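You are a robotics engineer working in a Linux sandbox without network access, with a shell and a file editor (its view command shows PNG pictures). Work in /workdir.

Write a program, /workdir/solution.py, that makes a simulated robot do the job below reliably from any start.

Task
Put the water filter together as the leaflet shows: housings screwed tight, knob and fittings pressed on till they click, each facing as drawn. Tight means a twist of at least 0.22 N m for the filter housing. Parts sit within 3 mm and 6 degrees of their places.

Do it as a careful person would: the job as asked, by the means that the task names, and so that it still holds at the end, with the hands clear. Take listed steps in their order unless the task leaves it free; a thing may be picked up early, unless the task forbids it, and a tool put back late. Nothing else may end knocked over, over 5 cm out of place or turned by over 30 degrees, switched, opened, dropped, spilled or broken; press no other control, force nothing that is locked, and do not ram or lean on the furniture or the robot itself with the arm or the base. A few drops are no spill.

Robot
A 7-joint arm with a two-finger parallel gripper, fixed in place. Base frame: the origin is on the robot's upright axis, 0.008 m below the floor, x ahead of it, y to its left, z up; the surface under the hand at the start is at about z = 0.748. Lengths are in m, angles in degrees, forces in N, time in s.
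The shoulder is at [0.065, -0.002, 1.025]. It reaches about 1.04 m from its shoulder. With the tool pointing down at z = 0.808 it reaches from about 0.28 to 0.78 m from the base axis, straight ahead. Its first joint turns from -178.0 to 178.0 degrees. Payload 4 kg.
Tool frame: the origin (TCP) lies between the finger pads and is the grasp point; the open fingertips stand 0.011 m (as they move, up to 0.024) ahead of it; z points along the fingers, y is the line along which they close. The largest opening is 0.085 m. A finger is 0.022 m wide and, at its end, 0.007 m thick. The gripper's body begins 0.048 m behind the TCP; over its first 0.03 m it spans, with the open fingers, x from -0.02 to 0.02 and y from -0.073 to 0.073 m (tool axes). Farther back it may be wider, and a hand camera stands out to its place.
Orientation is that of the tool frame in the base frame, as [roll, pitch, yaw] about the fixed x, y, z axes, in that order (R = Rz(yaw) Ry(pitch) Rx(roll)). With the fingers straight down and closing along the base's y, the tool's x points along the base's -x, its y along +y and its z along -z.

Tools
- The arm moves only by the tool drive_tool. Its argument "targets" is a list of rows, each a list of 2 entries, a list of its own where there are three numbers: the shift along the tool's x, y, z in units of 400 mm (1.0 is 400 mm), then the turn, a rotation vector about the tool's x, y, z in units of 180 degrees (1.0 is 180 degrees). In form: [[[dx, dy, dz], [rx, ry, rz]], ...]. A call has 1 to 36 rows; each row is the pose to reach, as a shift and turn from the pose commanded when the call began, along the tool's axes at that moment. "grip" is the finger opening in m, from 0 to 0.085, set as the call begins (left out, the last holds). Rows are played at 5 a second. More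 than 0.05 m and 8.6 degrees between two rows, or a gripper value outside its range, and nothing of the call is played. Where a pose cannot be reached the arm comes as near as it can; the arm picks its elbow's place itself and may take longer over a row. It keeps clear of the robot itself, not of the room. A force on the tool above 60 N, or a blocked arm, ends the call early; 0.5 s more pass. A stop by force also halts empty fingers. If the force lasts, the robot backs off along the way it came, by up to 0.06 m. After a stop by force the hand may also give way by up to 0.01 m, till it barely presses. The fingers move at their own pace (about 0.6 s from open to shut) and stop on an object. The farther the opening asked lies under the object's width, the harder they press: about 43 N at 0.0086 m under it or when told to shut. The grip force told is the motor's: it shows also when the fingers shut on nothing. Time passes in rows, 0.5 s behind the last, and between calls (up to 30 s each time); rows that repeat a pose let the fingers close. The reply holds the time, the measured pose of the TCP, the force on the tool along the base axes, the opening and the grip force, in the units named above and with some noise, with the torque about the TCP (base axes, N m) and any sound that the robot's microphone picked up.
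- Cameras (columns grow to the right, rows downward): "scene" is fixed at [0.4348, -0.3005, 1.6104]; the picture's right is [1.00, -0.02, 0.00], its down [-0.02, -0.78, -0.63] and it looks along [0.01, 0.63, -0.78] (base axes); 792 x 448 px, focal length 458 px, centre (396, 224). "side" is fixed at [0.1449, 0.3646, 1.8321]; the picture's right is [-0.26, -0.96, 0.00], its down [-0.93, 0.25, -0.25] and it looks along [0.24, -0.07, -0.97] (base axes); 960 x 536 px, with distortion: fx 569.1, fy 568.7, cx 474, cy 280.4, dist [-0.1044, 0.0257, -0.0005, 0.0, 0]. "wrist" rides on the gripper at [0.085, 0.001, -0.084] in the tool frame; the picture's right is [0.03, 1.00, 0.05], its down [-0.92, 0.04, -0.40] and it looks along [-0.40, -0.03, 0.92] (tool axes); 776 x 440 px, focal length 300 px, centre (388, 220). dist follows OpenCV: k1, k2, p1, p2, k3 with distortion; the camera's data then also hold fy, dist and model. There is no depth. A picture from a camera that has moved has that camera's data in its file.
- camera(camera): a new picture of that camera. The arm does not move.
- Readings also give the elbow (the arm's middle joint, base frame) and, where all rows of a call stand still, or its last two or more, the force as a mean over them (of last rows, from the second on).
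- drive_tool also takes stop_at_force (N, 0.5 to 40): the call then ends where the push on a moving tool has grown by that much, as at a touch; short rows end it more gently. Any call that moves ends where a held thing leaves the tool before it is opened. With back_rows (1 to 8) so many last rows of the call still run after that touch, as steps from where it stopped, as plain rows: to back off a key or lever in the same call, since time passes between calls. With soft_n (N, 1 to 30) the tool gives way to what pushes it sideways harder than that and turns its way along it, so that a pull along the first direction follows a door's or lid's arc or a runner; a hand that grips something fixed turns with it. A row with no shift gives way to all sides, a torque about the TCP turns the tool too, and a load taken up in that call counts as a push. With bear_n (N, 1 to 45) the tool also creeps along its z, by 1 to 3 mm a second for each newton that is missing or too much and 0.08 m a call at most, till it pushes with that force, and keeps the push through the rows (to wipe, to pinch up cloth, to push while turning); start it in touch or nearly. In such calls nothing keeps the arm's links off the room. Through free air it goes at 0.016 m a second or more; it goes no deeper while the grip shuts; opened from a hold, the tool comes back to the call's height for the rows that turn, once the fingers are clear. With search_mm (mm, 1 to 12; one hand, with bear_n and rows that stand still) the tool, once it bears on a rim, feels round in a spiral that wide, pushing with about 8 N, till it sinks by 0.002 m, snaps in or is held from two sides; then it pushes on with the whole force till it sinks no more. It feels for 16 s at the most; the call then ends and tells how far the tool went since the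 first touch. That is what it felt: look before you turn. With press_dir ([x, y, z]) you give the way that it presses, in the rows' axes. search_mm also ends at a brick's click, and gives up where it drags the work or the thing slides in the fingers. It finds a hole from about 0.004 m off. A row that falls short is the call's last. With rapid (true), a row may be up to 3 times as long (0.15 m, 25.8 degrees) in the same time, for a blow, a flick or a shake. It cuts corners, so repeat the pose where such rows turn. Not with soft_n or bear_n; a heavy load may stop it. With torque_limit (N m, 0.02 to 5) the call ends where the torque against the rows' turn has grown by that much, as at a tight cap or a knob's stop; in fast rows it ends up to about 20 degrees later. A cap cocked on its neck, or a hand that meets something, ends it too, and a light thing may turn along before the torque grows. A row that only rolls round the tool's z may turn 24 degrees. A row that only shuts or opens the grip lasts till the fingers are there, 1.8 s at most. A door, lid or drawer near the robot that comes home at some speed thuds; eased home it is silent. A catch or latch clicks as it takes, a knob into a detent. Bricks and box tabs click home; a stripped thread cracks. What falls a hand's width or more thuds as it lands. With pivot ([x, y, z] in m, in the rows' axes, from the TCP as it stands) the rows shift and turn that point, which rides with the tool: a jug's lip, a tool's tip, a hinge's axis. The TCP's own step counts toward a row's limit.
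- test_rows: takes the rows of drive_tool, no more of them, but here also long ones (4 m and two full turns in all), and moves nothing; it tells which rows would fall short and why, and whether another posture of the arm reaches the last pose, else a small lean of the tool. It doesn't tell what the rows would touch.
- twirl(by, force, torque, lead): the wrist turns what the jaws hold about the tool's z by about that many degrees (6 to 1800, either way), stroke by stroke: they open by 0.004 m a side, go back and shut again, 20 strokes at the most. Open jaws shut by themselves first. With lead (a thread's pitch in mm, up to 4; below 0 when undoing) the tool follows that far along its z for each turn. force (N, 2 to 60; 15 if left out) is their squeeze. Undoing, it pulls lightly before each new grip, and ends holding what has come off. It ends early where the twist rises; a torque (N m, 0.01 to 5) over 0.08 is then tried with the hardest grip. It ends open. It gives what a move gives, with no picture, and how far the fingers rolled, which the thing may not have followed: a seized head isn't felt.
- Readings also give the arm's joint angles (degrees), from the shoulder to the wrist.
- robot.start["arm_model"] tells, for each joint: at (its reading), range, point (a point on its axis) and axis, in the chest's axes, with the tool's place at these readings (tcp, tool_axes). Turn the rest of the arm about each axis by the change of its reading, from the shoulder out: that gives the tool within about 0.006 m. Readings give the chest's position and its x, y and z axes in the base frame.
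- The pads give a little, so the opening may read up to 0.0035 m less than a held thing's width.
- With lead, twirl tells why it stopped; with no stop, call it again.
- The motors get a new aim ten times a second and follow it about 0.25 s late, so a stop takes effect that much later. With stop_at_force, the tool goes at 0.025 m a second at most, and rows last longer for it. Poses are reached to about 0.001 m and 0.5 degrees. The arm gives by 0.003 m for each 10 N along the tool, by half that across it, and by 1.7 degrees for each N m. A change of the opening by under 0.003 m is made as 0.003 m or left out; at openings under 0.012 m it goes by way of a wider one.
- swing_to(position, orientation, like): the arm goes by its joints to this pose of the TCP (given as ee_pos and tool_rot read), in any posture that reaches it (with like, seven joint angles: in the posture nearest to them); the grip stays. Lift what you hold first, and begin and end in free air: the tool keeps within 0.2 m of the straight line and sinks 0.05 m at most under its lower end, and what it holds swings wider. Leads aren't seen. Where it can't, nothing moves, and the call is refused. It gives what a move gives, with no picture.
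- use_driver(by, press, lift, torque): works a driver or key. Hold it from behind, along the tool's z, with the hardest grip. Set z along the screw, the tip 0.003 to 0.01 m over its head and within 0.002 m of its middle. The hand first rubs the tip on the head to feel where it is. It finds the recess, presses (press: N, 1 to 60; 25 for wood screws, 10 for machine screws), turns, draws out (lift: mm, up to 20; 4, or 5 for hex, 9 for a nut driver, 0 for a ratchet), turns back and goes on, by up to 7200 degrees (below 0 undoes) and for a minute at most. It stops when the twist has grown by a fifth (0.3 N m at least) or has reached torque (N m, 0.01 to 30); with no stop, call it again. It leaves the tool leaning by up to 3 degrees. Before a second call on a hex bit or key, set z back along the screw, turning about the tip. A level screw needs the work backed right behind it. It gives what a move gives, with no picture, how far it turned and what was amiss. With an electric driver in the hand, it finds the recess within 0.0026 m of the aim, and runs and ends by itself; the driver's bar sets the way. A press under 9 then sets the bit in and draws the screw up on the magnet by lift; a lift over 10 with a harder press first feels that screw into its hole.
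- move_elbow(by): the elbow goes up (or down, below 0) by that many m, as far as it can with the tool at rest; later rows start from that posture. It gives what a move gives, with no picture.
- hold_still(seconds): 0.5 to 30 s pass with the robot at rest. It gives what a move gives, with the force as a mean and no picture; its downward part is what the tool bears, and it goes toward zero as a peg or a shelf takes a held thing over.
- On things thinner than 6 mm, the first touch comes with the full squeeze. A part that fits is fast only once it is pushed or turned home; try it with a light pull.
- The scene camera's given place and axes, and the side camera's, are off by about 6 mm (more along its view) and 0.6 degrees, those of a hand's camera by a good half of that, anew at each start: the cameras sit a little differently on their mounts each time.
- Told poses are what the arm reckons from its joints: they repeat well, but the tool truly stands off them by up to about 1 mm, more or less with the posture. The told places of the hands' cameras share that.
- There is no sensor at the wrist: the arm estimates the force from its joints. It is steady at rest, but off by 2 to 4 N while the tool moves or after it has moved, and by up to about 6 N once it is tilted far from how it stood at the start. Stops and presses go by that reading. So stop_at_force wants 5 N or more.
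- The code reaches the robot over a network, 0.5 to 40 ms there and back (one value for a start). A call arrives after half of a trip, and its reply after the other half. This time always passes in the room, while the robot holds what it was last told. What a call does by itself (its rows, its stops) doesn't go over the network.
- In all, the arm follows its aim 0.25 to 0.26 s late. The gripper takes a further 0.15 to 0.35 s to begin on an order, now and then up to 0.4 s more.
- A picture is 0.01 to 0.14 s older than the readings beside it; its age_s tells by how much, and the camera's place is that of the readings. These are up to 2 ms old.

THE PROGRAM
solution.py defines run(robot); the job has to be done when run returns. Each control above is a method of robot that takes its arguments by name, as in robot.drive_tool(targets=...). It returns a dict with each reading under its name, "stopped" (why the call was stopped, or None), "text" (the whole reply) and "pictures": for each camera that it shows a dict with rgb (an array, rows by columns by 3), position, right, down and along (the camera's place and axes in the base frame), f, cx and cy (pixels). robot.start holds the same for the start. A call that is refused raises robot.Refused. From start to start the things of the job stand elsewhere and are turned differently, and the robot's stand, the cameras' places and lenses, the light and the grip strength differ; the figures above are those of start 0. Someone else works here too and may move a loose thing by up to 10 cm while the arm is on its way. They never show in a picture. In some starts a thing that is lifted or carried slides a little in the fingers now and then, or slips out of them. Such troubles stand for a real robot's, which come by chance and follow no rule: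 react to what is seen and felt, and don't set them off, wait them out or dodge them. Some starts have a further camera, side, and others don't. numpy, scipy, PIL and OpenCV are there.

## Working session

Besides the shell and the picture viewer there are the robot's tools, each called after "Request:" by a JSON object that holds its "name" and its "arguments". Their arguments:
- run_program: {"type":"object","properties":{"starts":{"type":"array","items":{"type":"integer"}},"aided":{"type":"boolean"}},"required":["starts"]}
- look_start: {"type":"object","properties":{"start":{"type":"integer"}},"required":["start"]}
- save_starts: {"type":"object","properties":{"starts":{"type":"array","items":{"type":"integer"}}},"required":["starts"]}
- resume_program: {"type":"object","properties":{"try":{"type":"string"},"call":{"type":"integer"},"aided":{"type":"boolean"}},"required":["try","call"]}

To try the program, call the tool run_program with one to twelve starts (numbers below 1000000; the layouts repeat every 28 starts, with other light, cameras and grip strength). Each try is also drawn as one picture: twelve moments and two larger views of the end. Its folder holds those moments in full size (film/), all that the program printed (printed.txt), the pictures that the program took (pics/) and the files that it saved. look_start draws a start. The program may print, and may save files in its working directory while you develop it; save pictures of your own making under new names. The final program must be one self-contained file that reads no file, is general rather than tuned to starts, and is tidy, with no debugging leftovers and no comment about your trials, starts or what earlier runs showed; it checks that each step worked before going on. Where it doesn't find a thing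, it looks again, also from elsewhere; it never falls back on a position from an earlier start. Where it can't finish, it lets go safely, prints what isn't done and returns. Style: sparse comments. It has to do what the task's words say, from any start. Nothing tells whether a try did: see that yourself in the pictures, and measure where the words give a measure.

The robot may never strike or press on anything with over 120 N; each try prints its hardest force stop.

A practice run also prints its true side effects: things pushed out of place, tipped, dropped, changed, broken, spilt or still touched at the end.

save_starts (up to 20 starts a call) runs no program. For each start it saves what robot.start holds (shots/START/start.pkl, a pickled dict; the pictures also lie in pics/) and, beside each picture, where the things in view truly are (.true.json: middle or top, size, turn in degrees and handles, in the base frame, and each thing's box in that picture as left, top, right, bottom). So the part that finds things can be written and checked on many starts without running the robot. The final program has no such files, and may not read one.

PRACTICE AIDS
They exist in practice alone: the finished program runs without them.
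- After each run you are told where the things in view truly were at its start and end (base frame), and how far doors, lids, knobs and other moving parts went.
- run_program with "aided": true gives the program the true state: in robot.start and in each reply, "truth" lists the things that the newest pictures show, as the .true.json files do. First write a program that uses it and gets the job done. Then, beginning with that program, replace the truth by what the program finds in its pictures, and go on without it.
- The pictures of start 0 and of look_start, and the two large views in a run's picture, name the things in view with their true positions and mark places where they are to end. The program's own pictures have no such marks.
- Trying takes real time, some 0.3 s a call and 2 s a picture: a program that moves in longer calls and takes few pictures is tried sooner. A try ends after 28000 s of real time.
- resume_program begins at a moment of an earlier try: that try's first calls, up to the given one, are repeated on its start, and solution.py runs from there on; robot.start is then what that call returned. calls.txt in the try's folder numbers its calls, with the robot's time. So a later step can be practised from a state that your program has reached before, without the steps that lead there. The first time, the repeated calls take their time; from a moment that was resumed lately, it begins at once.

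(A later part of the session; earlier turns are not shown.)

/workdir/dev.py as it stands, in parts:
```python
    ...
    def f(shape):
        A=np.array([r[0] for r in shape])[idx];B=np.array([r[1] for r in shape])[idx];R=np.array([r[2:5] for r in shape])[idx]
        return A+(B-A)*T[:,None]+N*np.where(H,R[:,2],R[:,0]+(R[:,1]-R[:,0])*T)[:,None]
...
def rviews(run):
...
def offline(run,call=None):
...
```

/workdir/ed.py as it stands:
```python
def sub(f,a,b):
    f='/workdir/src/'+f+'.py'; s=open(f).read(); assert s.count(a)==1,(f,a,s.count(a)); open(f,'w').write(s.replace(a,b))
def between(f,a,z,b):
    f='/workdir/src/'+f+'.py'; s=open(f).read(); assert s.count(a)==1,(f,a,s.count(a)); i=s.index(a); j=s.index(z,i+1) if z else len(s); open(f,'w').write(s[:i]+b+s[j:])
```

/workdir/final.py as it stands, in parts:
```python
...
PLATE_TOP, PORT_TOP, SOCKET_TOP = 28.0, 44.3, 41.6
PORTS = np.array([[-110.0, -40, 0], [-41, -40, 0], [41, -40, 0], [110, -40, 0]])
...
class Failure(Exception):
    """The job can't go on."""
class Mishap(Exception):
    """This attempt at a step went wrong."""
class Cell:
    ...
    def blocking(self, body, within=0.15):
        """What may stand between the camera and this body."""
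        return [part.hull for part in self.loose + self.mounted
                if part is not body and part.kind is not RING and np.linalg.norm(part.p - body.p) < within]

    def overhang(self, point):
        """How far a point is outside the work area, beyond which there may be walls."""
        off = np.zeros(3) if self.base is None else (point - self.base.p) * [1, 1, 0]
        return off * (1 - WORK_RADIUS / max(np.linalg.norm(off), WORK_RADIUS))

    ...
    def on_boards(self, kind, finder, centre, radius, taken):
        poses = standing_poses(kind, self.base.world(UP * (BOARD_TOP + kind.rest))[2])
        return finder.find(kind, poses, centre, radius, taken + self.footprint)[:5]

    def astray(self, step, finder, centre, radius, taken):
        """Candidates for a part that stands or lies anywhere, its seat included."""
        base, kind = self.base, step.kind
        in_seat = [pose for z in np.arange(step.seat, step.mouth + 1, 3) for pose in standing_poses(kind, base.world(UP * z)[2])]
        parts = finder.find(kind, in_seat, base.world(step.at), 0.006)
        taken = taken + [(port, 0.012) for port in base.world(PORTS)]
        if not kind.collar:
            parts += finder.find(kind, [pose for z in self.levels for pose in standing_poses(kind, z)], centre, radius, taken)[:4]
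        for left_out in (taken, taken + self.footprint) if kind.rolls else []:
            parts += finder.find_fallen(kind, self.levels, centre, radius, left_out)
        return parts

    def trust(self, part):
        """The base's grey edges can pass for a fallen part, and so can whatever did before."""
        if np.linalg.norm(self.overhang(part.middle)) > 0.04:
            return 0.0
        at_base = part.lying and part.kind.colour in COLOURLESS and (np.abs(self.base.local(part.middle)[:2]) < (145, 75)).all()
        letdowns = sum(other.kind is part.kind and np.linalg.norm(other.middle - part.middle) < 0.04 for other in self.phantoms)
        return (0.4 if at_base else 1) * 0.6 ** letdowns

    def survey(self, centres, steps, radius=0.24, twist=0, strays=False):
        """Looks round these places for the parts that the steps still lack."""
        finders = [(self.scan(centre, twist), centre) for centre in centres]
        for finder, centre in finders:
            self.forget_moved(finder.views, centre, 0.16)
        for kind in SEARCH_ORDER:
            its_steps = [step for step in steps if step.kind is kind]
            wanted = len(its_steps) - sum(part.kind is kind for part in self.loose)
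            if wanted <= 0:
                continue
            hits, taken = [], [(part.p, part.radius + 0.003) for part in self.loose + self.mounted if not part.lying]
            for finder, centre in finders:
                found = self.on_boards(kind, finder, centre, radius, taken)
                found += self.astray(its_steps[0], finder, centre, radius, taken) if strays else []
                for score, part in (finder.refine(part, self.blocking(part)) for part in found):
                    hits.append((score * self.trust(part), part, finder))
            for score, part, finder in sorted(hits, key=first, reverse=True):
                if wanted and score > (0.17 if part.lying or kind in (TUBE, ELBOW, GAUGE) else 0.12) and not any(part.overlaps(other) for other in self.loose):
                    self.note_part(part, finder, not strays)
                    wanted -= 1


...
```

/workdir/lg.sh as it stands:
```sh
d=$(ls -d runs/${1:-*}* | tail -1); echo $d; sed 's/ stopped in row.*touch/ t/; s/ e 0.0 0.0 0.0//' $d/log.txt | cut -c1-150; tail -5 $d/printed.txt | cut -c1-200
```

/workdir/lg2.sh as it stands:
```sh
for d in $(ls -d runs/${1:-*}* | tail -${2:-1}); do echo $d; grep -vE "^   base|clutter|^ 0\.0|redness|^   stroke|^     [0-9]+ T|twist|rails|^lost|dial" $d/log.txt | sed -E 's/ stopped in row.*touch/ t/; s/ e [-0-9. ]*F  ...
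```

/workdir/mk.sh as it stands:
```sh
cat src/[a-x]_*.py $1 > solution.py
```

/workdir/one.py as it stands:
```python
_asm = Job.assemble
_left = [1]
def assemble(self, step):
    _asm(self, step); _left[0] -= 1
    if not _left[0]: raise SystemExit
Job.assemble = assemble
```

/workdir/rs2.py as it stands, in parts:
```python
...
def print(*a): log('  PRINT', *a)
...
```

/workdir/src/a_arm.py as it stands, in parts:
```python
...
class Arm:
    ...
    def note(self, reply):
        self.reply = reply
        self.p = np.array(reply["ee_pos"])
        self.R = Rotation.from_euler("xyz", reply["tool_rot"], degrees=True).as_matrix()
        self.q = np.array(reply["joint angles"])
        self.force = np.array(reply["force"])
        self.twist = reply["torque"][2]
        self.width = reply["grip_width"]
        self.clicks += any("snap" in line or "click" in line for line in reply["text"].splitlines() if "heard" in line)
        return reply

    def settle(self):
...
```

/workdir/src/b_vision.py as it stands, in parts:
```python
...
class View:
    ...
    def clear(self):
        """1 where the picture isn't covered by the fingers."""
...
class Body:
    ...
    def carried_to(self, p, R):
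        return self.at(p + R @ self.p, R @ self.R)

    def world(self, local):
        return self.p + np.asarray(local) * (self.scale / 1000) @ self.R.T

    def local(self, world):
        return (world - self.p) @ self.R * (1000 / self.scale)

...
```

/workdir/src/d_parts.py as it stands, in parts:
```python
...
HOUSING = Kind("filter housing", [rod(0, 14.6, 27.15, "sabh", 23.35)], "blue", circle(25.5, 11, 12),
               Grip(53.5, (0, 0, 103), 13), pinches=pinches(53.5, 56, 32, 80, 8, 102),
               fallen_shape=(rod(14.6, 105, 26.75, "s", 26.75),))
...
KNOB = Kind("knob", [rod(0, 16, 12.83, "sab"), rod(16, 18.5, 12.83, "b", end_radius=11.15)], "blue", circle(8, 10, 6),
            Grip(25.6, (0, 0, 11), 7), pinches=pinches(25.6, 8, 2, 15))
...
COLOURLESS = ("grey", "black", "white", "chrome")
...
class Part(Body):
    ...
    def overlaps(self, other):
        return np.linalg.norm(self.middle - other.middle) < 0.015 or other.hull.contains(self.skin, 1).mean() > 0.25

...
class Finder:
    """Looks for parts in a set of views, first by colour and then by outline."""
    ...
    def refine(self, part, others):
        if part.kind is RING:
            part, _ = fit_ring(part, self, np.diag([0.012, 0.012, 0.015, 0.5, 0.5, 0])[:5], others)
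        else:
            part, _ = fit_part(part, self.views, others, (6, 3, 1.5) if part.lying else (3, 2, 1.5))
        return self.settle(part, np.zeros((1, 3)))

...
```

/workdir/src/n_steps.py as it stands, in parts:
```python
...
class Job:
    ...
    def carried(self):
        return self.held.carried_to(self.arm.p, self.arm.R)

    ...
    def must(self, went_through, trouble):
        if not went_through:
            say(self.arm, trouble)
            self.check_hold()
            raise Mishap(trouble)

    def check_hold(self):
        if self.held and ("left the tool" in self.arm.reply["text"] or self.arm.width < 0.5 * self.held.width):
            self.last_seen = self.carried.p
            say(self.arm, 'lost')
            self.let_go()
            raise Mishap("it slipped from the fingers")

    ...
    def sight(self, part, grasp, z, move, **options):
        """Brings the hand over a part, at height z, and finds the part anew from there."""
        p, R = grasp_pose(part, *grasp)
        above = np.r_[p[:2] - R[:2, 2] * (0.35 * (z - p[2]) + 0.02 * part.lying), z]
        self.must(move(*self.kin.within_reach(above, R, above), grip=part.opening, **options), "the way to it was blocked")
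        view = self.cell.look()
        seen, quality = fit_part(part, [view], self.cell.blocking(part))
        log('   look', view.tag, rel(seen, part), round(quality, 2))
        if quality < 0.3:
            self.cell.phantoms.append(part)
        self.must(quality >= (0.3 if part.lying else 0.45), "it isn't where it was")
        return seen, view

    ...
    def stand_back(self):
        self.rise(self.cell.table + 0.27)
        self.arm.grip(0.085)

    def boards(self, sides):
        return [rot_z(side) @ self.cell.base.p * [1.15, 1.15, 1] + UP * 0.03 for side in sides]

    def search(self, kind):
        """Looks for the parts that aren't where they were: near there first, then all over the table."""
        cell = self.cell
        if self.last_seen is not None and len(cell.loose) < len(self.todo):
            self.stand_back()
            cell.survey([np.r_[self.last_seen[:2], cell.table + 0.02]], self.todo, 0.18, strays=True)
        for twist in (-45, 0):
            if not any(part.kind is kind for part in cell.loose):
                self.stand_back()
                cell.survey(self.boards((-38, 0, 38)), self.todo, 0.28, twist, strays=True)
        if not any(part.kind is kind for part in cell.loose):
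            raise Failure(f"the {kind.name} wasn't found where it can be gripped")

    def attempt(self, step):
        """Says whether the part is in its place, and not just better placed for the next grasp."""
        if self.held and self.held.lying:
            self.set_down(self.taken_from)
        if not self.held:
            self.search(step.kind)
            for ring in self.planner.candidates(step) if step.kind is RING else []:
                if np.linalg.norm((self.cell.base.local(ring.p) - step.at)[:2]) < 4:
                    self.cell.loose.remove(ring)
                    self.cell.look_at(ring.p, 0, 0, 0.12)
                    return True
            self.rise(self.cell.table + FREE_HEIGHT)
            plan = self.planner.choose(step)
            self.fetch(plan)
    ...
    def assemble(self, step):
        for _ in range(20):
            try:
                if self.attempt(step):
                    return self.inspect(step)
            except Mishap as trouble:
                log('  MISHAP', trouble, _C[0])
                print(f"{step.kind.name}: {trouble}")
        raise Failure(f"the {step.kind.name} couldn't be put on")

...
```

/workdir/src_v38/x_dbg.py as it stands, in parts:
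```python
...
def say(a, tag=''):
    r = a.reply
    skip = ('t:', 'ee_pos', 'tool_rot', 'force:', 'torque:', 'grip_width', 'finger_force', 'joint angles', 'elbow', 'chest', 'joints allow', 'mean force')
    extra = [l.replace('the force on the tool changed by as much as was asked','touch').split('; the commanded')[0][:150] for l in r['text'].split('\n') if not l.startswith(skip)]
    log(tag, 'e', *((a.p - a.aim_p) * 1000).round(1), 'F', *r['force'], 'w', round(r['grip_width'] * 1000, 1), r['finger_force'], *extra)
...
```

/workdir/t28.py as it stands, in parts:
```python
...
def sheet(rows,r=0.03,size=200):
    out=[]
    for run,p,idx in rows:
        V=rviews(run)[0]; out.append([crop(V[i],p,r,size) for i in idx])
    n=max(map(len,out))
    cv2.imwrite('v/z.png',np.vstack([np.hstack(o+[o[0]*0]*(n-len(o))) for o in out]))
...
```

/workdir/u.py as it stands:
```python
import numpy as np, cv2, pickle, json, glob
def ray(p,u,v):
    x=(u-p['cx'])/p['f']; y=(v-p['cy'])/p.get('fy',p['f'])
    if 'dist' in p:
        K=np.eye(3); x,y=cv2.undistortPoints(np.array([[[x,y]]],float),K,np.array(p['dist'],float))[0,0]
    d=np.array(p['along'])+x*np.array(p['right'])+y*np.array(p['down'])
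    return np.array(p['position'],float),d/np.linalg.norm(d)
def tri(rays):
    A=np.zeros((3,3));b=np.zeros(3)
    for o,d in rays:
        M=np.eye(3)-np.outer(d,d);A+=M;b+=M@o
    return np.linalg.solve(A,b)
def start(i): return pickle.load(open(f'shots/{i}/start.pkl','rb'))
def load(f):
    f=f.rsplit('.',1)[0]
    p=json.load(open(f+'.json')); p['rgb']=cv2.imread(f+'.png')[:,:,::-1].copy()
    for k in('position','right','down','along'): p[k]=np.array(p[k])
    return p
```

Request:
{"name": "run_program", "arguments": {"starts": [1010,1012,1013,1017,1018,1019,1020,1021]}}

```text
start 1010: the program ran to its end; ended at 997 s after 584 calls; force stops 0; side effects: none; picture: runs/043_start1010/film.png
truly, at the start (base frame, m): filter base middle [0.394, 0.419, 0.757], turned -31.0 degrees; sealing ring middle [0.181, 0.798, 0.759], turned 26.0 degrees; core tube middle [0.122, 0.698, 0.807], turned -152.0 degrees; white sediment cartridge middle [0.139, 0.568, 0.802], turned 63.0 degrees; sealing ring middle [0.253, 0.741, 0.759], turned 59.0 degrees; core tube middle [0.192, 0.631, 0.807], turned -128.0 degrees; black carbon cartridge middle [0.043, 0.651, 0.802], turned 178.0 degrees; sealing ring middle [0.317, 0.694, 0.759], turned -152.0 degrees; core tube middle [0.244, 0.576, 0.807], turned 74.0 degrees; orange ceramic cartridge middle [0.179, 0.516, 0.802], turned -39.0 degrees; valve core middle [0.655, 0.229, 0.771], turned 52.0 degrees; filter housing middle [0.506, 0.201, 0.809], turned -98.0 degrees; filter housing middle [0.601, 0.128, 0.809], turned 98.0 degrees; filter housing middle [0.657, 0.077, 0.809], turned 76.0 degrees; hose elbow middle [0.646, 0.346, 0.774], turned -38.0 degrees; pressure gauge middle [0.592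, 0.279, 0.785], turned -141.0 degrees
truly, at the end (base frame, m): filter base middle [0.396, 0.419, 0.757], turned -31.0 degrees; sealing ring middle [0.482, 0.4, 0.765], turned -43.0 degrees; core tube middle [0.482, 0.4, 0.821], turned 98.0 degrees; white sediment cartridge middle [0.338, 0.487, 0.815], turned 172.0 degrees; sealing ring middle [0.339, 0.487, 0.765], turned -152.0 degrees; core tube middle [0.339, 0.487, 0.821], turned 50.0 degrees; black carbon cartridge middle [0.409, 0.444, 0.815], turned 77.0 degrees; sealing ring middle [0.411, 0.444, 0.765], turned -25.0 degrees; core tube middle [0.41, 0.444, 0.821], turned -26.0 degrees; orange ceramic cartridge middle [0.481, 0.4, 0.815], turned -120.0 degrees; valve core middle [0.41, 0.362, 0.784], turned -159.0 degrees; filter housing middle [0.339, 0.487, 0.827], turned 152.0 degrees; filter housing middle [0.41, 0.444, 0.827], turned -151.0 degrees; filter housing middle [0.482, 0.4, 0.827], turned 135.0 degrees; hose elbow middle [0.267, 0.448, 0.787], turned -32.0 degrees; pressure gauge middle [0.338, 0.405, 0.798], turned -31.0 degrees
The water filter is put together.

start 1012: the program ran to its end; ended at 1011 s after 573 calls; force stops 0; side effects: none; picture: runs/043_start1012/film.png
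truly, at the start (base frame, m): filter base middle [0.402, 0.404, 0.773], turned -67.0 degrees; sealing ring middle [0.259, 0.797, 0.776], turned -163.0 degrees; core tube middle [0.162, 0.704, 0.826], turned -49.0 degrees; white sediment cartridge middle [0.225, 0.512, 0.82], turned -118.0 degrees; sealing ring middle [0.318, 0.731, 0.776], turned -143.0 degrees; core tube middle [0.236, 0.665, 0.826], turned 95.0 degrees; black carbon cartridge middle [0.106, 0.659, 0.82], turned -125.0 degrees; sealing ring middle [0.37, 0.656, 0.776], turned -160.0 degrees; core tube middle [0.255, 0.587, 0.826], turned -25.0 degrees; orange ceramic cartridge middle [0.132, 0.604, 0.82], turned -122.0 degrees; valve core middle [0.66, 0.202, 0.786], turned -133.0 degrees; filter housing middle [0.514, 0.161, 0.827], turned 19.0 degrees; filter housing middle [0.594, 0.105, 0.827], turned 47.0 degrees; filter housing middle [0.658, 0.069, 0.827], turned -43.0 degrees; hose elbow middle [0.692, 0.317, 0.791], turned -46.0 degrees; pressure gauge middle [0.602, 0.248, 0.8], turned -26.0 degrees
truly, at the end (base frame, m): filter base middle [0.402, 0.405, 0.773], turned -67.0 degrees; sealing ring middle [0.43, 0.416, 0.782], turned -116.0 degrees; core tube middle [0.463, 0.336, 0.84], turned 98.0 degrees; white sediment cartridge middle [0.395, 0.497, 0.834], turned 25.0 degrees; sealing ring middle [0.463, 0.335, 0.782], turned -135.0 degrees; core tube middle [0.429, 0.417, 0.84], turned -115.0 degrees; black carbon cartridge middle [0.429, 0.417, 0.834], turned -42.0 degrees; sealing ring middle [0.395, 0.497, 0.782], turned -109.0 degrees; core tube middle [0.395, 0.497, 0.84], turned 118.0 degrees; orange ceramic cartridge middle [0.464, 0.336, 0.834], turned 31.0 degrees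; valve core middle [0.378, 0.348, 0.802], turned 59.0 degrees; filter housing middle [0.395, 0.498, 0.846], turned 96.0 degrees; filter housing middle [0.429, 0.417, 0.846], turned 113.0 degrees; filter housing middle [0.463, 0.336, 0.846], turned 16.0 degrees; hose elbow middle [0.311, 0.509, 0.805], turned -67.0 degrees; pressure gauge middle [0.344, 0.429, 0.816], turned -67.0 degrees
The water filter is put together.

start 1013: the program ran to its end; ended at 1219 s after 723 calls; force stops 0; side effects: none; picture: runs/043_start1013/film.png
truly, at the start (base frame, m): filter base middle [0.307, 0.503, 0.759], turned -55.0 degrees; sealing ring middle [0.03, 0.829, 0.762], turned 73.0 degrees; core tube middle [-0.014, 0.716, 0.811], turned -92.0 degrees; white sediment cartridge middle [-0.019, 0.625, 0.805], turned 4.0 degrees; sealing ring middle [0.101, 0.79, 0.762], turned 57.0 degrees; core tube middle [0.067, 0.679, 0.811], turned 79.0 degrees; black carbon cartridge middle [0.098, 0.555, 0.805], turned -54.0 degrees; sealing ring middle [0.172, 0.745, 0.762], turned -128.0 degrees; core tube middle [0.098, 0.632, 0.811], turned 96.0 degrees; orange ceramic cartridge middle [-0.06, 0.659, 0.805], turned -115.0 degrees; valve core middle [0.602, 0.296, 0.772], turned 90.0 degrees; filter housing middle [0.447, 0.328, 0.813], turned 3.0 degrees; filter housing middle [0.508, 0.257, 0.813], turned 156.0 degrees; filter housing middle [0.559, 0.194, 0.813], turned -48.0 degrees; hose elbow middle [0.604, 0.441, 0.777], turned -47.0 degrees; pressure gauge middle [0.532, 0.353, 0.786], turned 3.0 degrees
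truly, at the end (base frame, m): filter base middle [0.306, 0.504, 0.759], turned -55.0 degrees; sealing ring middle [0.38, 0.45, 0.768], turned -166.0 degrees; core tube middle [0.379, 0.45, 0.825], turned 31.0 degrees; white sediment cartridge middle [0.281, 0.591, 0.819], turned 19.0 degrees; sealing ring middle [0.331, 0.52, 0.768], turned 131.0 degrees; core tube middle [0.33, 0.521, 0.825], turned -135.0 degrees; black carbon cartridge middle [0.331, 0.521, 0.819], turned 91.0 degrees; sealing ring middle [0.281, 0.591, 0.768], turned -99.0 degrees; core tube middle [0.281, 0.591, 0.825], turned -155.0 degrees; orange ceramic cartridge middle [0.379, 0.45, 0.819], turned 10.0 degrees; valve core middle [0.296, 0.444, 0.788], turned -174.0 degrees; filter housing middle [0.33, 0.521, 0.831], turned -53.0 degrees; filter housing middle [0.38, 0.45, 0.831], turned 90.0 degrees; filter housing middle [0.281, 0.592, 0.831], turned -76.0 degrees; hose elbow middle [0.198, 0.585, 0.791], turned -56.0 degrees; pressure gauge middle [0.246, 0.515, 0.802], turned -55.0 degrees
white cartridge: a part beside it has moved
The water filter is put together.

start 1017: the program ran to its end; ended at 1093 s after 632 calls; force stops 0; side effects: none; picture: runs/043_start1017/film.png
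truly, at the start (base frame, m): filter base middle [0.364, 0.407, 0.763], turned -50.0 degrees; sealing ring middle [0.221, 0.799, 0.766], turned 56.0 degrees; core tube middle [0.114, 0.738, 0.816], turned -76.0 degrees; white sediment cartridge middle [0.147, 0.59, 0.81], turned -152.0 degrees; sealing ring middle [0.272, 0.738, 0.766], turned -163.0 degrees; core tube middle [0.162, 0.648, 0.816], turned -35.0 degrees; black carbon cartridge middle [0.083, 0.661, 0.81], turned 71.0 degrees; sealing ring middle [0.335, 0.675, 0.766], turned -140.0 degrees; core tube middle [0.245, 0.591, 0.816], turned 106.0 degrees; orange ceramic cartridge middle [0.176, 0.543, 0.81], turned 131.0 degrees; valve core middle [0.625, 0.188, 0.776], turned 123.0 degrees; filter housing middle [0.491, 0.197, 0.818], turned -101.0 degrees; filter housing middle [0.541, 0.137, 0.818], turned 2.0 degrees; filter housing middle [0.589, 0.047, 0.818], turned 40.0 degrees; hose elbow middle [0.684, 0.31, 0.781], turned -57.0 degrees; pressure gauge middle [0.608, 0.263, 0.793], turned -57.0 degrees
truly, at the end (base frame, m): filter base middle [0.364, 0.408, 0.763], turned -49.0 degrees; sealing ring middle [0.444, 0.361, 0.772], turned -168.0 degrees; core tube middle [0.444, 0.361, 0.83], turned 34.0 degrees; white sediment cartridge middle [0.331, 0.495, 0.824], turned -62.0 degrees; sealing ring middle [0.33, 0.494, 0.772], turned -101.0 degrees; core tube middle [0.387, 0.428, 0.83], turned 115.0 degrees; black carbon cartridge middle [0.386, 0.428, 0.824], turned -138.0 degrees; sealing ring middle [0.387, 0.428, 0.772], turned -60.0 degrees; core tube middle [0.33, 0.495, 0.83], turned -94.0 degrees; orange ceramic cartridge middle [0.445, 0.362, 0.824], turned -68.0 degrees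; valve core middle [0.359, 0.347, 0.792], turned -96.0 degrees; filter housing middle [0.33, 0.495, 0.837], turned -6.0 degrees; filter housing middle [0.387, 0.428, 0.837], turned 57.0 degrees; filter housing middle [0.444, 0.361, 0.837], turned 80.0 degrees; hose elbow middle [0.246, 0.48, 0.795], turned -50.0 degrees; pressure gauge middle [0.302, 0.413, 0.807], turned -50.0 degrees
sealing ring: it slipped from the fingers
The water filter is put together.

start 1018: the program ran to its end; ended at 959 s after 581 calls; force stops 0; side effects: none; picture: runs/043_start1018/film.png
truly, at the start (base frame, m): filter base middle [0.461, 0.297, 0.769], turned -68.0 degrees; sealing ring middle [0.339, 0.744, 0.772], turned -147.0 degrees; core tube middle [0.24, 0.661, 0.82], turned -101.0 degrees; white sediment cartridge middle [0.252, 0.487, 0.815], turned -41.0 degrees; sealing ring middle [0.383, 0.678, 0.772], turned 25.0 degrees; core tube middle [0.271, 0.605, 0.82], turned -14.0 degrees; black carbon cartridge middle [0.193, 0.562, 0.815], turned 79.0 degrees; sealing ring middle [0.429, 0.606, 0.772], turned -148.0 degrees; core tube middle [0.342, 0.554, 0.82], turned 177.0 degrees; orange ceramic cartridge middle [0.149, 0.648, 0.815], turned 66.0 degrees; valve core middle [0.684, 0.042, 0.782], turned -111.0 degrees; filter housing middle [0.553, 0.105, 0.822], turned -88.0 degrees; filter housing middle [0.561, 0.014, 0.822], turned -138.0 degrees; filter housing middle [0.603, -0.059, 0.822], turned -44.0 degrees; hose elbow middle [0.717, 0.178, 0.787], turned -60.0 degrees; pressure gauge middle [0.647, 0.107, 0.796], turned -156.0 degrees
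truly, at the end (base frame, m): filter base middle [0.461, 0.297, 0.769], turned -68.0 degrees; sealing ring middle [0.521, 0.229, 0.778], turned -67.0 degrees; core tube middle [0.52, 0.23, 0.834], turned 50.0 degrees; white sediment cartridge middle [0.456, 0.385, 0.828], turned 113.0 degrees; sealing ring middle [0.456, 0.385, 0.778], turned 66.0 degrees; core tube middle [0.488, 0.308, 0.834], turned 139.0 degrees; black carbon cartridge middle [0.488, 0.308, 0.828], turned -139.0 degrees; sealing ring middle [0.488, 0.307, 0.778], turned -68.0 degrees; core tube middle [0.456, 0.386, 0.834], turned -33.0 degrees; orange ceramic cartridge middle [0.52, 0.229, 0.828], turned -152.0 degrees; valve core middle [0.438, 0.242, 0.797], turned -21.0 degrees; filter housing middle [0.52, 0.23, 0.84], turned -179.0 degrees; filter housing middle [0.456, 0.386, 0.84], turned -163.0 degrees; filter housing middle [0.488, 0.308, 0.84], turned -129.0 degrees; hose elbow middle [0.374, 0.398, 0.8], turned -68.0 degrees; pressure gauge middle [0.406, 0.32, 0.811], turned -68.0 degrees
The water filter is put together.

start 1019: the program ran to its end; ended at 1687 s after 836 calls; force stops 0; side effects: none; picture: runs/043_start1019/film.png
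truly, at the start (base frame, m): filter base middle [0.302, 0.456, 0.756], turned -39.0 degrees; sealing ring middle [0.032, 0.814, 0.759], turned -126.0 degrees; core tube middle [-0.037, 0.701, 0.807], turned 97.0 degrees; white sediment cartridge middle [0.045, 0.527, 0.802], turned -70.0 degrees; sealing ring middle [0.096, 0.767, 0.759], turned -113.0 degrees; core tube middle [0.054, 0.667, 0.807], turned -40.0 degrees; black carbon cartridge middle [-0.005, 0.6, 0.802], turned -166.0 degrees; sealing ring middle [0.168, 0.71, 0.759], turned 72.0 degrees; core tube middle [0.076, 0.616, 0.807], turned 53.0 degrees; orange ceramic cartridge middle [-0.079, 0.645, 0.802], turned -70.0 degrees; valve core middle [0.579, 0.331, 0.771], turned 53.0 degrees; filter housing middle [0.419, 0.289, 0.809], turned 94.0 degrees; filter housing middle [0.506, 0.258, 0.809], turned -143.0 degrees; filter housing middle [0.568, 0.191, 0.809], turned 137.0 degrees; hose elbow middle [0.567, 0.449, 0.774], turned -37.0 degrees; pressure gauge middle [0.517, 0.4, 0.783], turned 55.0 degrees
truly, at the end (base frame, m): filter base middle [0.302, 0.457, 0.756], turned -39.0 degrees; sealing ring middle [0.387, 0.426, 0.764], turned 70.0 degrees; core tube middle [0.387, 0.426, 0.821], turned -116.0 degrees; white sediment cartridge middle [0.254, 0.532, 0.815], turned 82.0 degrees; sealing ring middle [0.32, 0.48, 0.764], turned 25.0 degrees; core tube middle [0.254, 0.533, 0.821], turned 81.0 degrees; black carbon cartridge middle [0.32, 0.48, 0.815], turned -13.0 degrees; sealing ring middle [0.254, 0.532, 0.764], turned 116.0 degrees; core tube middle [0.32, 0.479, 0.821], turned -138.0 degrees; orange ceramic cartridge middle [0.386, 0.425, 0.815], turned 72.0 degrees;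 valve core middle [0.308, 0.397, 0.784], turned -177.0 degrees; filter housing middle [0.254, 0.533, 0.827], turned -99.0 degrees; filter housing middle [0.32, 0.479, 0.827], turned 22.0 degrees; filter housing middle [0.387, 0.426, 0.827], turned -66.0 degrees; hose elbow middle [0.567, 0.449, 0.774], turned -37.0 degrees; pressure gauge middle [0.517, 0.4, 0.783], turned 55.0 degrees
knob: it slipped from the fingers
knob: it isn't where it was
knob: it isn't where it was
knob: it isn't where it was
knob: it isn't where it was
knob: it isn't where it was
knob: it isn't where it was
knob: the grip missed it
knob: it isn't where it was
knob: it isn't where it was
knob: it isn't where it was
knob: the grip missed it
knob: it isn't where it was
knob: the grip missed it
knob: it isn't where it was
knob: it isn't where it was
knob: the grip missed it
knob: the grip missed it
knob: the grip missed it
knob: it isn't where it was
Stopped: the knob couldn't be put on. Not done: knob, hose elbow, pressure gauge, spout.

start 1020: the program ran to its end; ended at 1031 s after 597 calls; force stops 0; side effects: none; picture: runs/043_start1020/film.png
truly, at the start (base frame, m): filter base middle [0.445, 0.347, 0.766], turned -61.0 degrees; sealing ring middle [0.323, 0.747, 0.768], turned 43.0 degrees; core tube middle [0.225, 0.662, 0.816], turned -106.0 degrees; white sediment cartridge middle [0.286, 0.474, 0.81], turned -7.0 degrees; sealing ring middle [0.376, 0.685, 0.768], turned 44.0 degrees; core tube middle [0.31, 0.612, 0.816], turned -101.0 degrees; black carbon cartridge middle [0.212, 0.545, 0.81], turned -104.0 degrees; sealing ring middle [0.428, 0.615, 0.768], turned 63.0 degrees; core tube middle [0.352, 0.551, 0.816], turned 62.0 degrees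; orange ceramic cartridge middle [0.152, 0.63, 0.81], turned -59.0 degrees; valve core middle [0.651, 0.117, 0.78], turned 40.0 degrees; filter housing middle [0.496, 0.121, 0.817], turned 80.0 degrees; filter housing middle [0.541, 0.026, 0.817], turned 63.0 degrees; filter housing middle [0.605, 0.005, 0.817], turned 9.0 degrees; hose elbow middle [0.667, 0.233, 0.783], turned -50.0 degrees; pressure gauge middle [0.602, 0.206, 0.792], turned 145.0 degrees
truly, at the end (base frame, m): filter base middle [0.445, 0.348, 0.766], turned -61.0 degrees; sealing ring middle [0.429, 0.434, 0.774], turned 80.0 degrees; core tube middle [0.47, 0.361, 0.829], turned 56.0 degrees; white sediment cartridge middle [0.429, 0.435, 0.824], turned 155.0 degrees; sealing ring middle [0.511, 0.288, 0.774], turned -176.0 degrees; core tube middle [0.51, 0.288, 0.829], turned 68.0 degrees; black carbon cartridge middle [0.471, 0.362, 0.824], turned 40.0 degrees; sealing ring middle [0.47, 0.362, 0.774], turned -107.0 degrees; core tube middle [0.429, 0.434, 0.829], turned -133.0 degrees; orange ceramic cartridge middle [0.511, 0.288, 0.824], turned 84.0 degrees; valve core middle [0.429, 0.29, 0.793], turned 145.0 degrees; filter housing middle [0.47, 0.361, 0.835], turned -100.0 degrees; filter housing middle [0.51, 0.288, 0.835], turned -127.0 degrees; filter housing middle [0.429, 0.434, 0.835], turned -158.0 degrees; hose elbow middle [0.348, 0.437, 0.796], turned -61.0 degrees; pressure gauge middle [0.388, 0.364, 0.807], turned -61.0 degrees
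The water filter is put together.

start 1021: the program ran to its end; ended at 1061 s after 611 calls; force stops 0; side effects: none; picture: runs/043_start1021/film.png
truly, at the start (base frame, m): filter base middle [0.423, 0.389, 0.771], turned -53.0 degrees; sealing ring middle [0.302, 0.784, 0.774], turned 42.0 degrees; core tube middle [0.208, 0.69, 0.824], turned -2.0 degrees; white sediment cartridge middle [0.111, 0.682, 0.818], turned 40.0 degrees; sealing ring middle [0.35, 0.713, 0.774], turned 36.0 degrees; core tube middle [0.278, 0.641, 0.824], turned 123.0 degrees; black carbon cartridge middle [0.191, 0.59, 0.818], turned 65.0 degrees; sealing ring middle [0.398, 0.637, 0.774], turned -148.0 degrees; core tube middle [0.285, 0.564, 0.824], turned 79.0 degrees; orange ceramic cartridge middle [0.244, 0.525, 0.818], turned 150.0 degrees; valve core middle [0.66, 0.132, 0.786], turned 43.0 degrees; filter housing middle [0.501, 0.107, 0.826], turned 32.0 degrees; filter housing middle [0.568, 0.069, 0.826], turned -174.0 degrees; filter housing middle [0.632, -0.042, 0.826], turned 165.0 degrees; hose elbow middle [0.668, 0.254, 0.789], turned -47.0 degrees; pressure gauge middle [0.607, 0.216, 0.799], turned -170.0 degrees
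truly, at the end (base frame, m): filter base middle [0.423, 0.389, 0.771], turned -54.0 degrees; sealing ring middle [0.448, 0.407, 0.78], turned -114.0 degrees; core tube middle [0.5, 0.337, 0.838], turned 175.0 degrees; white sediment cartridge middle [0.395, 0.478, 0.832], turned -172.0 degrees; sealing ring middle [0.5, 0.336, 0.78], turned -170.0 degrees; core tube middle [0.395, 0.477, 0.838], turned -68.0 degrees; black carbon cartridge middle [0.447, 0.407, 0.832], turned -148.0 degrees; sealing ring middle [0.396, 0.477, 0.78], turned 65.0 degrees; core tube middle [0.448, 0.407, 0.838], turned -114.0 degrees; orange ceramic cartridge middle [0.5, 0.337, 0.832], turned 47.0 degrees; valve core middle [0.414, 0.328, 0.8], turned -170.0 degrees; filter housing middle [0.447, 0.407, 0.845], turned -81.0 degrees; filter housing middle [0.395, 0.477, 0.845], turned 84.0 degrees; filter housing middle [0.5, 0.336, 0.845], turned 43.0 degrees; hose elbow middle [0.31, 0.468, 0.803], turned -53.0 degrees; pressure gauge middle [0.362, 0.398, 0.815], turned -53.0 degrees
core tube: it slipped from the fingers
The water filter is put together.
```

```bash
cd /workdir && python rep.py 043 | grep -v "^##" | sed "s/ !it isn't where it was [0-9]*//g" | cut -c1-520; awk '/^knob.* call /{p=1} p' runs/043_start1019/log.txt | sed 's/ stopped in row.*touch/ t/; s/ e 0.0 0.0 0.0//' | cut -c1-120 | grep -v "^it isn\|direct\|^the grip" | head -48; cat t28.py
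```

```text
ora@216 s0.93/0.59 tube 0.63; hou@239 993° 0.44; hou@298 978° 0.53; hou@354 976° 0.64; kno@434 d5 F26,34c; gau@492 F18c; spo@519 F28c; elb@550 F31c sq0.4
whi@173 s0.89/0.38; hou@238 1147° 0.57; hou@305 1161° 0.86; hou@367 1160° 0.76; kno@449 F24c; elb@477 F27c sq-0.1; gau@512 F29c; spo@543 F25c
rin@37 push1; whi@179 d2 s0.89/0.46 [60 -0.3,-0.3,3.0/0.0,-1.0,-0.0 0.88] !a part beside it has moved 182 refused; bla@231 s0.76/0.45; ora@252 d2 s0.94/0.45; hou@277 1266° 0.63; hou@360 1268° 0.76; hou@445 1267° 0.64 [91 -0.7,0.1,2.4/0.3,-0.2,0.0 0.66]; cor@528 d2; kno@553 d5 F27c; gau@592 F30c; spo@625 F16c [113 -0.2,0.1,-2.6/0.4,-0.1,1.2 0.67]; elb@652 d17 F28c sq0.1
rin@86 !it slipped from the fingers 97; ora@244 [70 0.2,0.5,2.6/-0.2,-0.5,-0.0 0.9]; hou@266 1169° 0.92; hou@334 1177° 0.81; hou@398 1153° 0.66; cor@481 d3; kno@507 F20c; elb@535 F34c sq-0.1; gau@571 F22c; spo@600 F22c
whi@176 d4; bla@204 d3; ora@230 s0.77/0.5 [64 -0.3,-0.7,2.4/-0.2,-0.6,-0.0 0.87]; hou@253 948° 0.54; hou@308 950° 0.49; hou@364 924° 0.78; kno@441 d3 F28,35c look0.59; gau@495 F18c; spo@521 F21c; elb@548 F22c sq0.1
whi@171 d2; bla@194 d2 s0.68/0.4; ora@219 s0.86/0.5; hou@242 1067° 0.77; hou@307 1050° 0.86; hou@391 1063° 0.53; kno@477 HEARD heard: thud 489 look0.32 !it slipped from the fingers 499 !the grip missed it 619 !the grip missed it 690 !the grip missed it 725 !the grip missed it 778 !the grip missed it 799 !the grip missed it 821
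whi@173 d9 s0.95/0.42 [54 -0.0,0.4,2.4/-0.3,-0.6,-0.0 0.95]; ora@236 d2; hou@262 1026° 0.59; hou@322 1028° 0.74; hou@386 1040° 0.77; kno@466 d3 F30c; gau@503 F31c; spo@533 F21c; elb@561 F41c sq-0.1
rin@37 push2; tub@155 look0.53; tub@177 !it slipped from the fingers 190; whi@227 d2 s0.82/0.42; bla@251 s0.69/0.32; hou@296 961° 0.57; hou@351 958° 0.51; hou@406 959° 0.53; cor@468 look0.58; kno@489 F29c; gau@520 F20c; spo@549 F23c; elb@578 F26c sq-0.4
knob 844.7 call 477
   plan 1.16 (0, 8, 0) (0, 0, 11) 99 (629,380,748.4 y99 t0.0) 250
   look 85 -0.1,0.7,0.2/-0.0,-0.0,-0.0 0.75
   look 86 0.5,0.1,0.3/0.0,0.0,0.0 0.87
   grip e -0.0 -0.1 0.2 F -3.0 -1.6 0.0 w 26.9 36.4
  HEARD heard: thud 489
     held 1.5,0.0,0.1/-0.0,-0.0,0.0 0.25 -0.6,-0.0,-12.1/-0.0,17.0,0.0 0.0
   base 87 [-0.3 -0.2] -0.1 0.97 [-27.  134.9]
     held 1.2,-0.0,0.1/-0.0,-0.2,0.0 0.09 1.9,-0.1,11.9/0.0,0.6,-0.0 0.31
   base 88 [0.1 0.1] 0.0 0.91 [-22.  125.8]
   down [0. 0.] 64.7 F -2.1 -2.6 -0.6 w 0.0 26.2 t
lost F -2.1 -2.6 -0.6 w 0.0 26.2 t
  MISHAP it slipped from the fingers 499
  knob [0.4, 0.29, 0.28] 92
     (362,352,760.4 y0 t0.1)
   plan 4.41 (0, 0, 0) (0, 0, 11) -90 (362,352,760.4 y-90 t0.1) 260
   look 93 1.9,-1.5,-0.1/-0.0,0.0,0.0 0.54
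   look 94 0.2,0.3,-0.5/-0.0,0.0,0.0 0.45
  MISHAP it isn't where it was 518
  knob [0.45, 0.26, 0.24] 98
     (364,351,747.3 y0 t0.0)
   plan 9.3 (0, 16, 0) (0, 0, 11) -109 (364,351,747.3 y-110 t0.0) 250
   look 99 0.9,1.8,-0.1/-0.0,-0.0,0.0 0.37
  MISHAP it isn't where it was 535
  knob [0.43, 0.25, 0.25] 103
     (365,351,747.6 y0 t0.0)
   plan 10.27 (0, 16, 0) (0, 0, 11) -110 (365,351,747.6 y-110 t0.0) 250
   look 104 -0.9,1.7,-0.1/-0.0,-0.0,-0.0 0.37
  MISHAP it isn't where it was 551
  knob [0.4, 0.25, 0.25] 108
     (363,351,747.5 y0 t0.0)
   plan 12.96 (0, 32, 0) (0, 0, 11) -160 (363,351,747.5 y-160 t0.0) 230
   look 109 1.5,1.2,0.1/-0.0,0.0,0.0 0.41
  MISHAP it isn't where it was 567
  knob [0.39, 0.25, 0.25] 113
     (363,351,747.4 y0 t0.0)
   plan 13.33 (0, -32, 0) (0, 0, 11) 19 (363,351,747.4 y19 t0.0) 90
   look 114 3.3,2.2,-0.2/0.0,-0.0,0.0 0.62
   look 115 -2.6,-1.0,0.0/-0.0,-0.0,-0.0 0.34
  MISHAP it isn't where it was 584
  knob [0.43, 0.26, 0.25] 119
     (365,351,747.8 y0 t0.0)
   plan 13.21 (0, 16, 0) (0, 0, 11) -110 (365,351,747.8 y-110 t0.0) 250
   look 120 0.1,1.3,-0.1/-0.0,-0.0,-0.0 0.4
  MISHAP it isn't where it was 599
  knob [0.41, 0.26, 0.24] 124
     (364,351,747.2 y0 t0.0)
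   plan 14.56 (0, -40, 0) (0, 0, 11) 19 (364,351,747.2 y19 t0.0) 40
from dev import *
def crop(v,p,r=0.03,size=200):
    c=v.project(np.array(p)/1000.); s=size/(2*r*v.focal[0]/np.linalg.norm(v.eye-np.array(p)/1000))
    M=np.array([[-s,0,size/2+s*c[0]],[0,-s,size/2+s*c[1]]])
    im=cv2.warpAffine((255*(v.rgb[:,:,::-1]/255)**0.8).astype(np.uint8),M,(size,size),flags=cv2.INTER_CUBIC)
    cv2.putText(im,str(v.tag),(3,14),0,0.45,(0,255,255),1); return im
def sheet(rows,r=0.03,size=200):
    out=[]
    for run,p,idx in rows:
        V=rviews(run)[0]; out.append([crop(V[i],p,r,size) for i in idx])
    n=max(map(len,out))
    cv2.imwrite('v/z.png',np.vstack([np.hstack(o+[o[0]*0]*(n-len(o))) for o in out]))
if __name__=='__main__':
    sheet([('029_start10',(759,114,770),(260,261,262,263,268)),('029_start13',(728,173,770),(403,404,405,406,411)),('029_start14',(751,153,760),(202,203,204,205,210)),('029_start15',(645,407,750),(254,255,256,257,262))],size=160)
def lsheet(rows,**k):
    sheet([(r,offline(r).cell.base.world(p)*1000,i) for r,p,i in rows],**k)
```

```bash
cd /workdir && sed -n '40,200p' dev.py | grep -n "def \|^log\|lambda" | cut -c1-160; python -c "
from t28 import *
sheet([('043_start1019',(364,351,758),(89,90,91,92,93,94))],r=0.035,size=200)"
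```

```text
4:def bundle(make,g,views,mount,free,reaches,fit_mount=True,per_view=0,others=()):
9:    def setup(y):
17:        def res(y):
26:def log(*a): pass
27:def rviews(run):
33:    fs=sorted(glob.glob(d+'/pics/*wrist.png'),key=lambda f:int(f.split('/')[-1].split('_')[0]))[-len(H):]; mount=H[-1][1].copy()
35:        def __getitem__(s,k):
38:        def __len__(s): return len(H)+1
41:def terr(part,T):
45:    t=min(c,key=lambda t:np.linalg.norm((p-t['centre'])[:2]))
47:def rel(a, b):
49:def kept(run):
55:def shape_fit(shape,g,free,items,reaches=(4,3,2,1.5),spread=(1e-3,3e-4,2e-4,.005,.015,.005)):
58:    def setup(y):
66:        def err(y): return [edge_errors(it[0],b,(f(b.shape),)+m[1:]) for it,b,m,f in zip(items,setup(y),M,F)]
67:        def res(y):
74:def show(p): return '(%.0f,%.0f,%.1f y%d t%.1f)' % (*(p.p * 1000), bearing(p.R[:, 0]), np.degrees(np.arccos(min(1, p.R[2, 2]))))
75:def states(run): return sorted(int(f.split('state')[-1][:-4]) for f in glob.glob(f'/workdir/runs/{run}/state*.pkl'))
76:def offline(run,call=None):
79:    job=Job(r); c=job.cell; ld=lambda n: pickle.load(open(f'runs/{run}/state{n}.pkl','rb')); s0=ld(states(run)[0]); s=ld(call) if call else s0
81:    mk=lambda l:[Part(K[n],p,R,c.base.scale) for n,p,R in l]
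```

View /workdir/v/z.png

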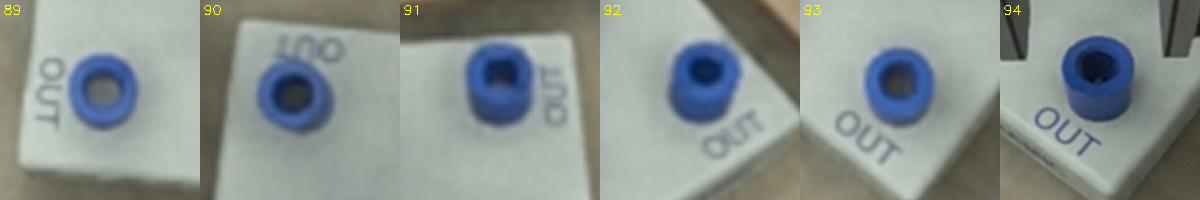

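```bash
cd /workdir && sed -n 485,494p runs/043_start1019/calls.txt | cut -c1-150; sed -n '115,125p' dev.py; python - <<'EOF'
from PIL import Image
import glob
fs=sorted(glob.glob('runs/043_start1019/film/*')); print([f.split('/')[-1] for f in fs][-4:])
im=Image.open(fs[-1]); print(im.size); im.save('v/z.png')
EOF
```

```text
485 862.3 s drive_tool
486 863.5 s drive_tool
487 864.8 s drive_tool
488 866.3 s drive_tool
489 868.6 s swing_to
490 869.3 s drive_tool
491 872.8 s drive_tool
492 872.9 s camera
493 873.8 s drive_tool
494 876.1 s drive_tool
def offline(run,call=None):
    class Rb: pass
    r=Rb(); r.start=pickle.load(open(f'runs/{run}/start.pkl','rb')); r.start['pictures']['wrist']['rgb']=np.zeros((440,776,3),np.uint8)
    job=Job(r); c=job.cell; ld=lambda n: pickle.load(open(f'runs/{run}/state{n}.pkl','rb')); s0=ld(states(run)[0]); s=ld(call) if call else s0
    c.base=Body(PORT_SHAPES+SOCKET_SHAPES,*s['base']); c.table=c.base.p[2]; c.white=s['white']; c.mount[:]=s['mount']
    mk=lambda l:[Part(K[n],p,R,c.base.scale) for n,p,R in l]
    c.loose,c.fitted=mk(s['loose']),mk(s['fitted']); job.todo=[STEPS[i] for i in s['todo']]
    c.holders=s['holders'] if 'holders' in s else np.vstack([p.world(RAIL_POINTS if p.kind is RING else PEG_POINTS) for p in mk(s0['loose'])])
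    return job
['08_975s.png', '09_1210s.png', '10_1421s.png', '11_1687s.png']
(640, 400)
```

View /workdir/v/z.png

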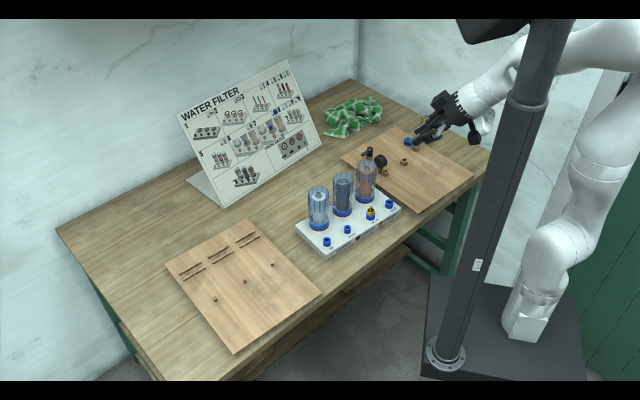

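```bash
cd /workdir && cat > e11.py <<'EOF'
from ed import *
sub('a_arm','''        self.width = reply["grip_width"]
''','''        self.width = reply["grip_width"]
        if self.width > 0.0015 or "left the tool" in reply["text"]:
            self.last_hold = self.p, self.R
''')
sub('n_steps','''        if not went_through:
            say(self.arm, trouble)
            self.check_hold()
''','''        self.check_hold()
        if not went_through:
            say(self.arm, trouble)
''')
sub('n_steps','''            self.last_seen = self.carried.p
            say(self.arm, 'lost')''','''            self.last_seen = self.held.carried_to(*self.arm.last_hold).p
            say(self.arm, 'lost')''')
sub('n_steps','''        if quality < 0.3:
            self.cell.phantoms.append(part)
        self.must(quality >= (0.3 if part.lying else 0.45), "it isn't where it was")
''','''        if quality < (0.3 if part.lying else 0.45):
            self.cell.phantoms.append(part)
            raise Mishap("it isn't where it was")
''')
between('m_job','''    def trust(self, part):''','''    def survey''','''    def trust(self, part):
        """The base's ports and grey edges can pass for a stray part, and so can whatever did before."""
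        middle = self.base.local(part.middle)
        in_base = (np.abs(middle) < (132, 64, PLATE_TOP)).all()
        in_port = middle[2] < PORT_TOP and np.linalg.norm((PORTS - middle)[:, :2], axis=1).min() < 12
        if in_base or (in_port and part.kind.colour == "blue") or np.linalg.norm(self.overhang(part.middle)) > 0.04:
            return 0.0
        at_base = part.lying and part.kind.colour in COLOURLESS and (np.abs(middle[:2]) < (145, 75)).all()
        letdowns = sum((other.kind, other.lying) == (part.kind, part.lying) and np.linalg.norm(other.middle - part.middle) < 0.04
                       for other in self.phantoms)
        return (0.4 if at_base else 1) * 0.6 ** letdowns

''')
between('n_steps','''    def search(self, kind):''','''        if self.held and self.held.lying:''','''    def search(self, kind, everywhere):
        """Looks for the parts that aren't where they were: near there first, then all over the table."""
        cell, table = self.cell, self.boards((-38, 0, 38))
        if self.last_seen is not None and len(cell.loose) < len(self.todo):
            self.stand_back()
            cell.survey([np.r_[self.last_seen[:2], cell.table + 0.02]] + table * everywhere, self.todo,
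                        0.28 if everywhere else 0.18, strays=True)
        for twist in (-45, 0, -20):
            if any(part.kind is kind for part in cell.loose):
                return
            self.stand_back()
            cell.survey(table, self.todo, 0.28, twist, strays=True)
            if twist == 0:
                cell.phantoms.clear()
        if not any(part.kind is kind for part in cell.loose):
            raise Failure(f"the {kind.name} wasn't found")

    def attempt(self, step, number):
        """Says whether the part is in its place, and not just better placed for the next grasp."""
''')
sub('n_steps','self.search(step.kind)','self.search(step.kind, everywhere=number % 4 == 3)')
sub('n_steps','''        for _ in range(20):
            try:
                if self.attempt(step):''','''        for number in range(20):
            try:
                if self.attempt(step, number):''')
EOF
python e11.py; cat > t36.py <<'EOF'
from dev import *
import dev
run='043_start1019'; job=offline(run,477); c=job.cell; V=rviews(run)[0]
c.loose=[p for p in c.loose if p.kind is not KNOB]
for idx in ((89,90,91,92),(95,96,97,98)):
    f=Finder([V[i] for i in idx],c.white,c.base.scale); centre=c.base.world(PORTS[2]); taken=[(p.p,p.radius+.003) for p in c.loose+c.mounted]
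    for s,p in sorted((f.refine(p,c.blocking(p)) for p in c.on_boards(KNOB,f,centre,.18,taken)+c.astray(job.todo[0],f,centre,.18,taken)),key=first)[::-1][:7]:
        print(round(s,2),c.trust(p),c.base.local(p.middle).round(),p.lying)
    print()
EOF
python t36.py
```

```text
0.4 0.0 [111. -42.  24.] False
0.3 0.0 [-112.  -39.   24.] False
0.28 0.0 [112. -40.  34.] True
0.27 0.0 [112. -40.  33.] True
0.27 0.0 [112. -40.  33.] True
0.27 0.0 [111. -39.  32.] True
0.26 0.0 [112. -42.  35.] True

0.41 0.0 [110. -42.  24.] False
0.25 0.0 [110. -40.  35.] True
0.24 0.0 [-108.  -41.   36.] False
0.24 0.0 [110. -40.  34.] True
0.23 0.0 [109. -39.  31.] True
0.23 0.0 [110. -40.  34.] True
0.23 0.0 [-117.  -41.   20.] True
```

```bash
cd /workdir && cat > e12.py <<'EOF'
from ed import *
sub('m_job','taken = taken + [(port, 0.012) for port in base.world(PORTS)]','taken = taken + [(port, 0.018 if kind.colour == "blue" else 0.012) for port in base.world(PORTS)]')
between('m_job','''        in_base = (np''','''        at_base =''','''        in_plate = (np.abs(middle) < (132, 64, PLATE_TOP)).all()
        is_port = part.kind.colour == "blue" and middle[2] < PORT_TOP and np.linalg.norm((PORTS - middle)[:, :2], axis=1).min() < 12
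        in_housing = any(other.kind is HOUSING and part.overlaps(other) for other in self.mounted)
        if in_plate or is_port or in_housing or np.linalg.norm(self.overhang(part.middle)) > 0.04:
            return 0.0
''')
EOF
python e12.py; python t36.py | head -8; cat fz.py; python rs2.py 043_start1019:477 one.py
```

```text
0.28 0.0 [112. -40.  33.] True
0.26 0.0 [114. -40.  31.] True
0.26 0.0 [112. -40.  33.] True
0.26 0.0 [109. -42.  39.] True
0.25 0.0 [-114.  -41.   34.] True
0.25 0.0 [115. -39.  33.] True
0.22 0.0 [103. -43.  37.] False

_carry = Job.carry
_dropped = set()
def carry(self, step):
    key = (step.kind.name, tuple(step.at))
    rng = np.random.default_rng([SEED, len(self.todo), int(self.cell.base.p[0] * 1000)])
    if key not in _dropped and rng.random() < PROB.get(step.kind.name[-4:], PROB['']):
        _dropped.add(key); a = self.arm; h = rng.uniform(*HEIGHT)
        self.rise(a.p[2] + h, self.carried.p)
        self.last_seen = self.carried.p
        a.play([(a.aim_p + UP * 0.005 * k + heading(rng.uniform(0, 360)) * 0.002, a.aim_R) for k in (1, 2, 3)], grip=self.held.width + 0.012)
        log('  DROP', round(h, 3), _C[0])
        self.let_go(); self.robot.hold_still(seconds=1.0); calls(self)
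        raise Mishap('dropped')
    _dropped.add(key)
    _carry(self, step)
Job.carry = carry
_asm0 = Job.assemble
def assemble(self, step):
    try: _asm0(self, step)
    except Failure as f:
        log('  FAILURE', f, _C[0]); print('FAILURE', f)
        if self.held:
            with suppress(Mishap): self.set_down(self.taken_from)
        mine = [p for p in self.cell.loose if p.kind is step.kind]
        if len(mine) >= sum(s.kind is step.kind for s in self.todo): self.cell.loose.remove(mine[-1])
        self.last_seen = None
Job.assemble = assemble
SEED = 1; PROB = {'': 0.0, 'sing': 0.5, 'core': 1, 'knob': 1, 'lbow': 1, 'auge': 1, 'pout': 1}; HEIGHT = (0.03, 0.11)
```

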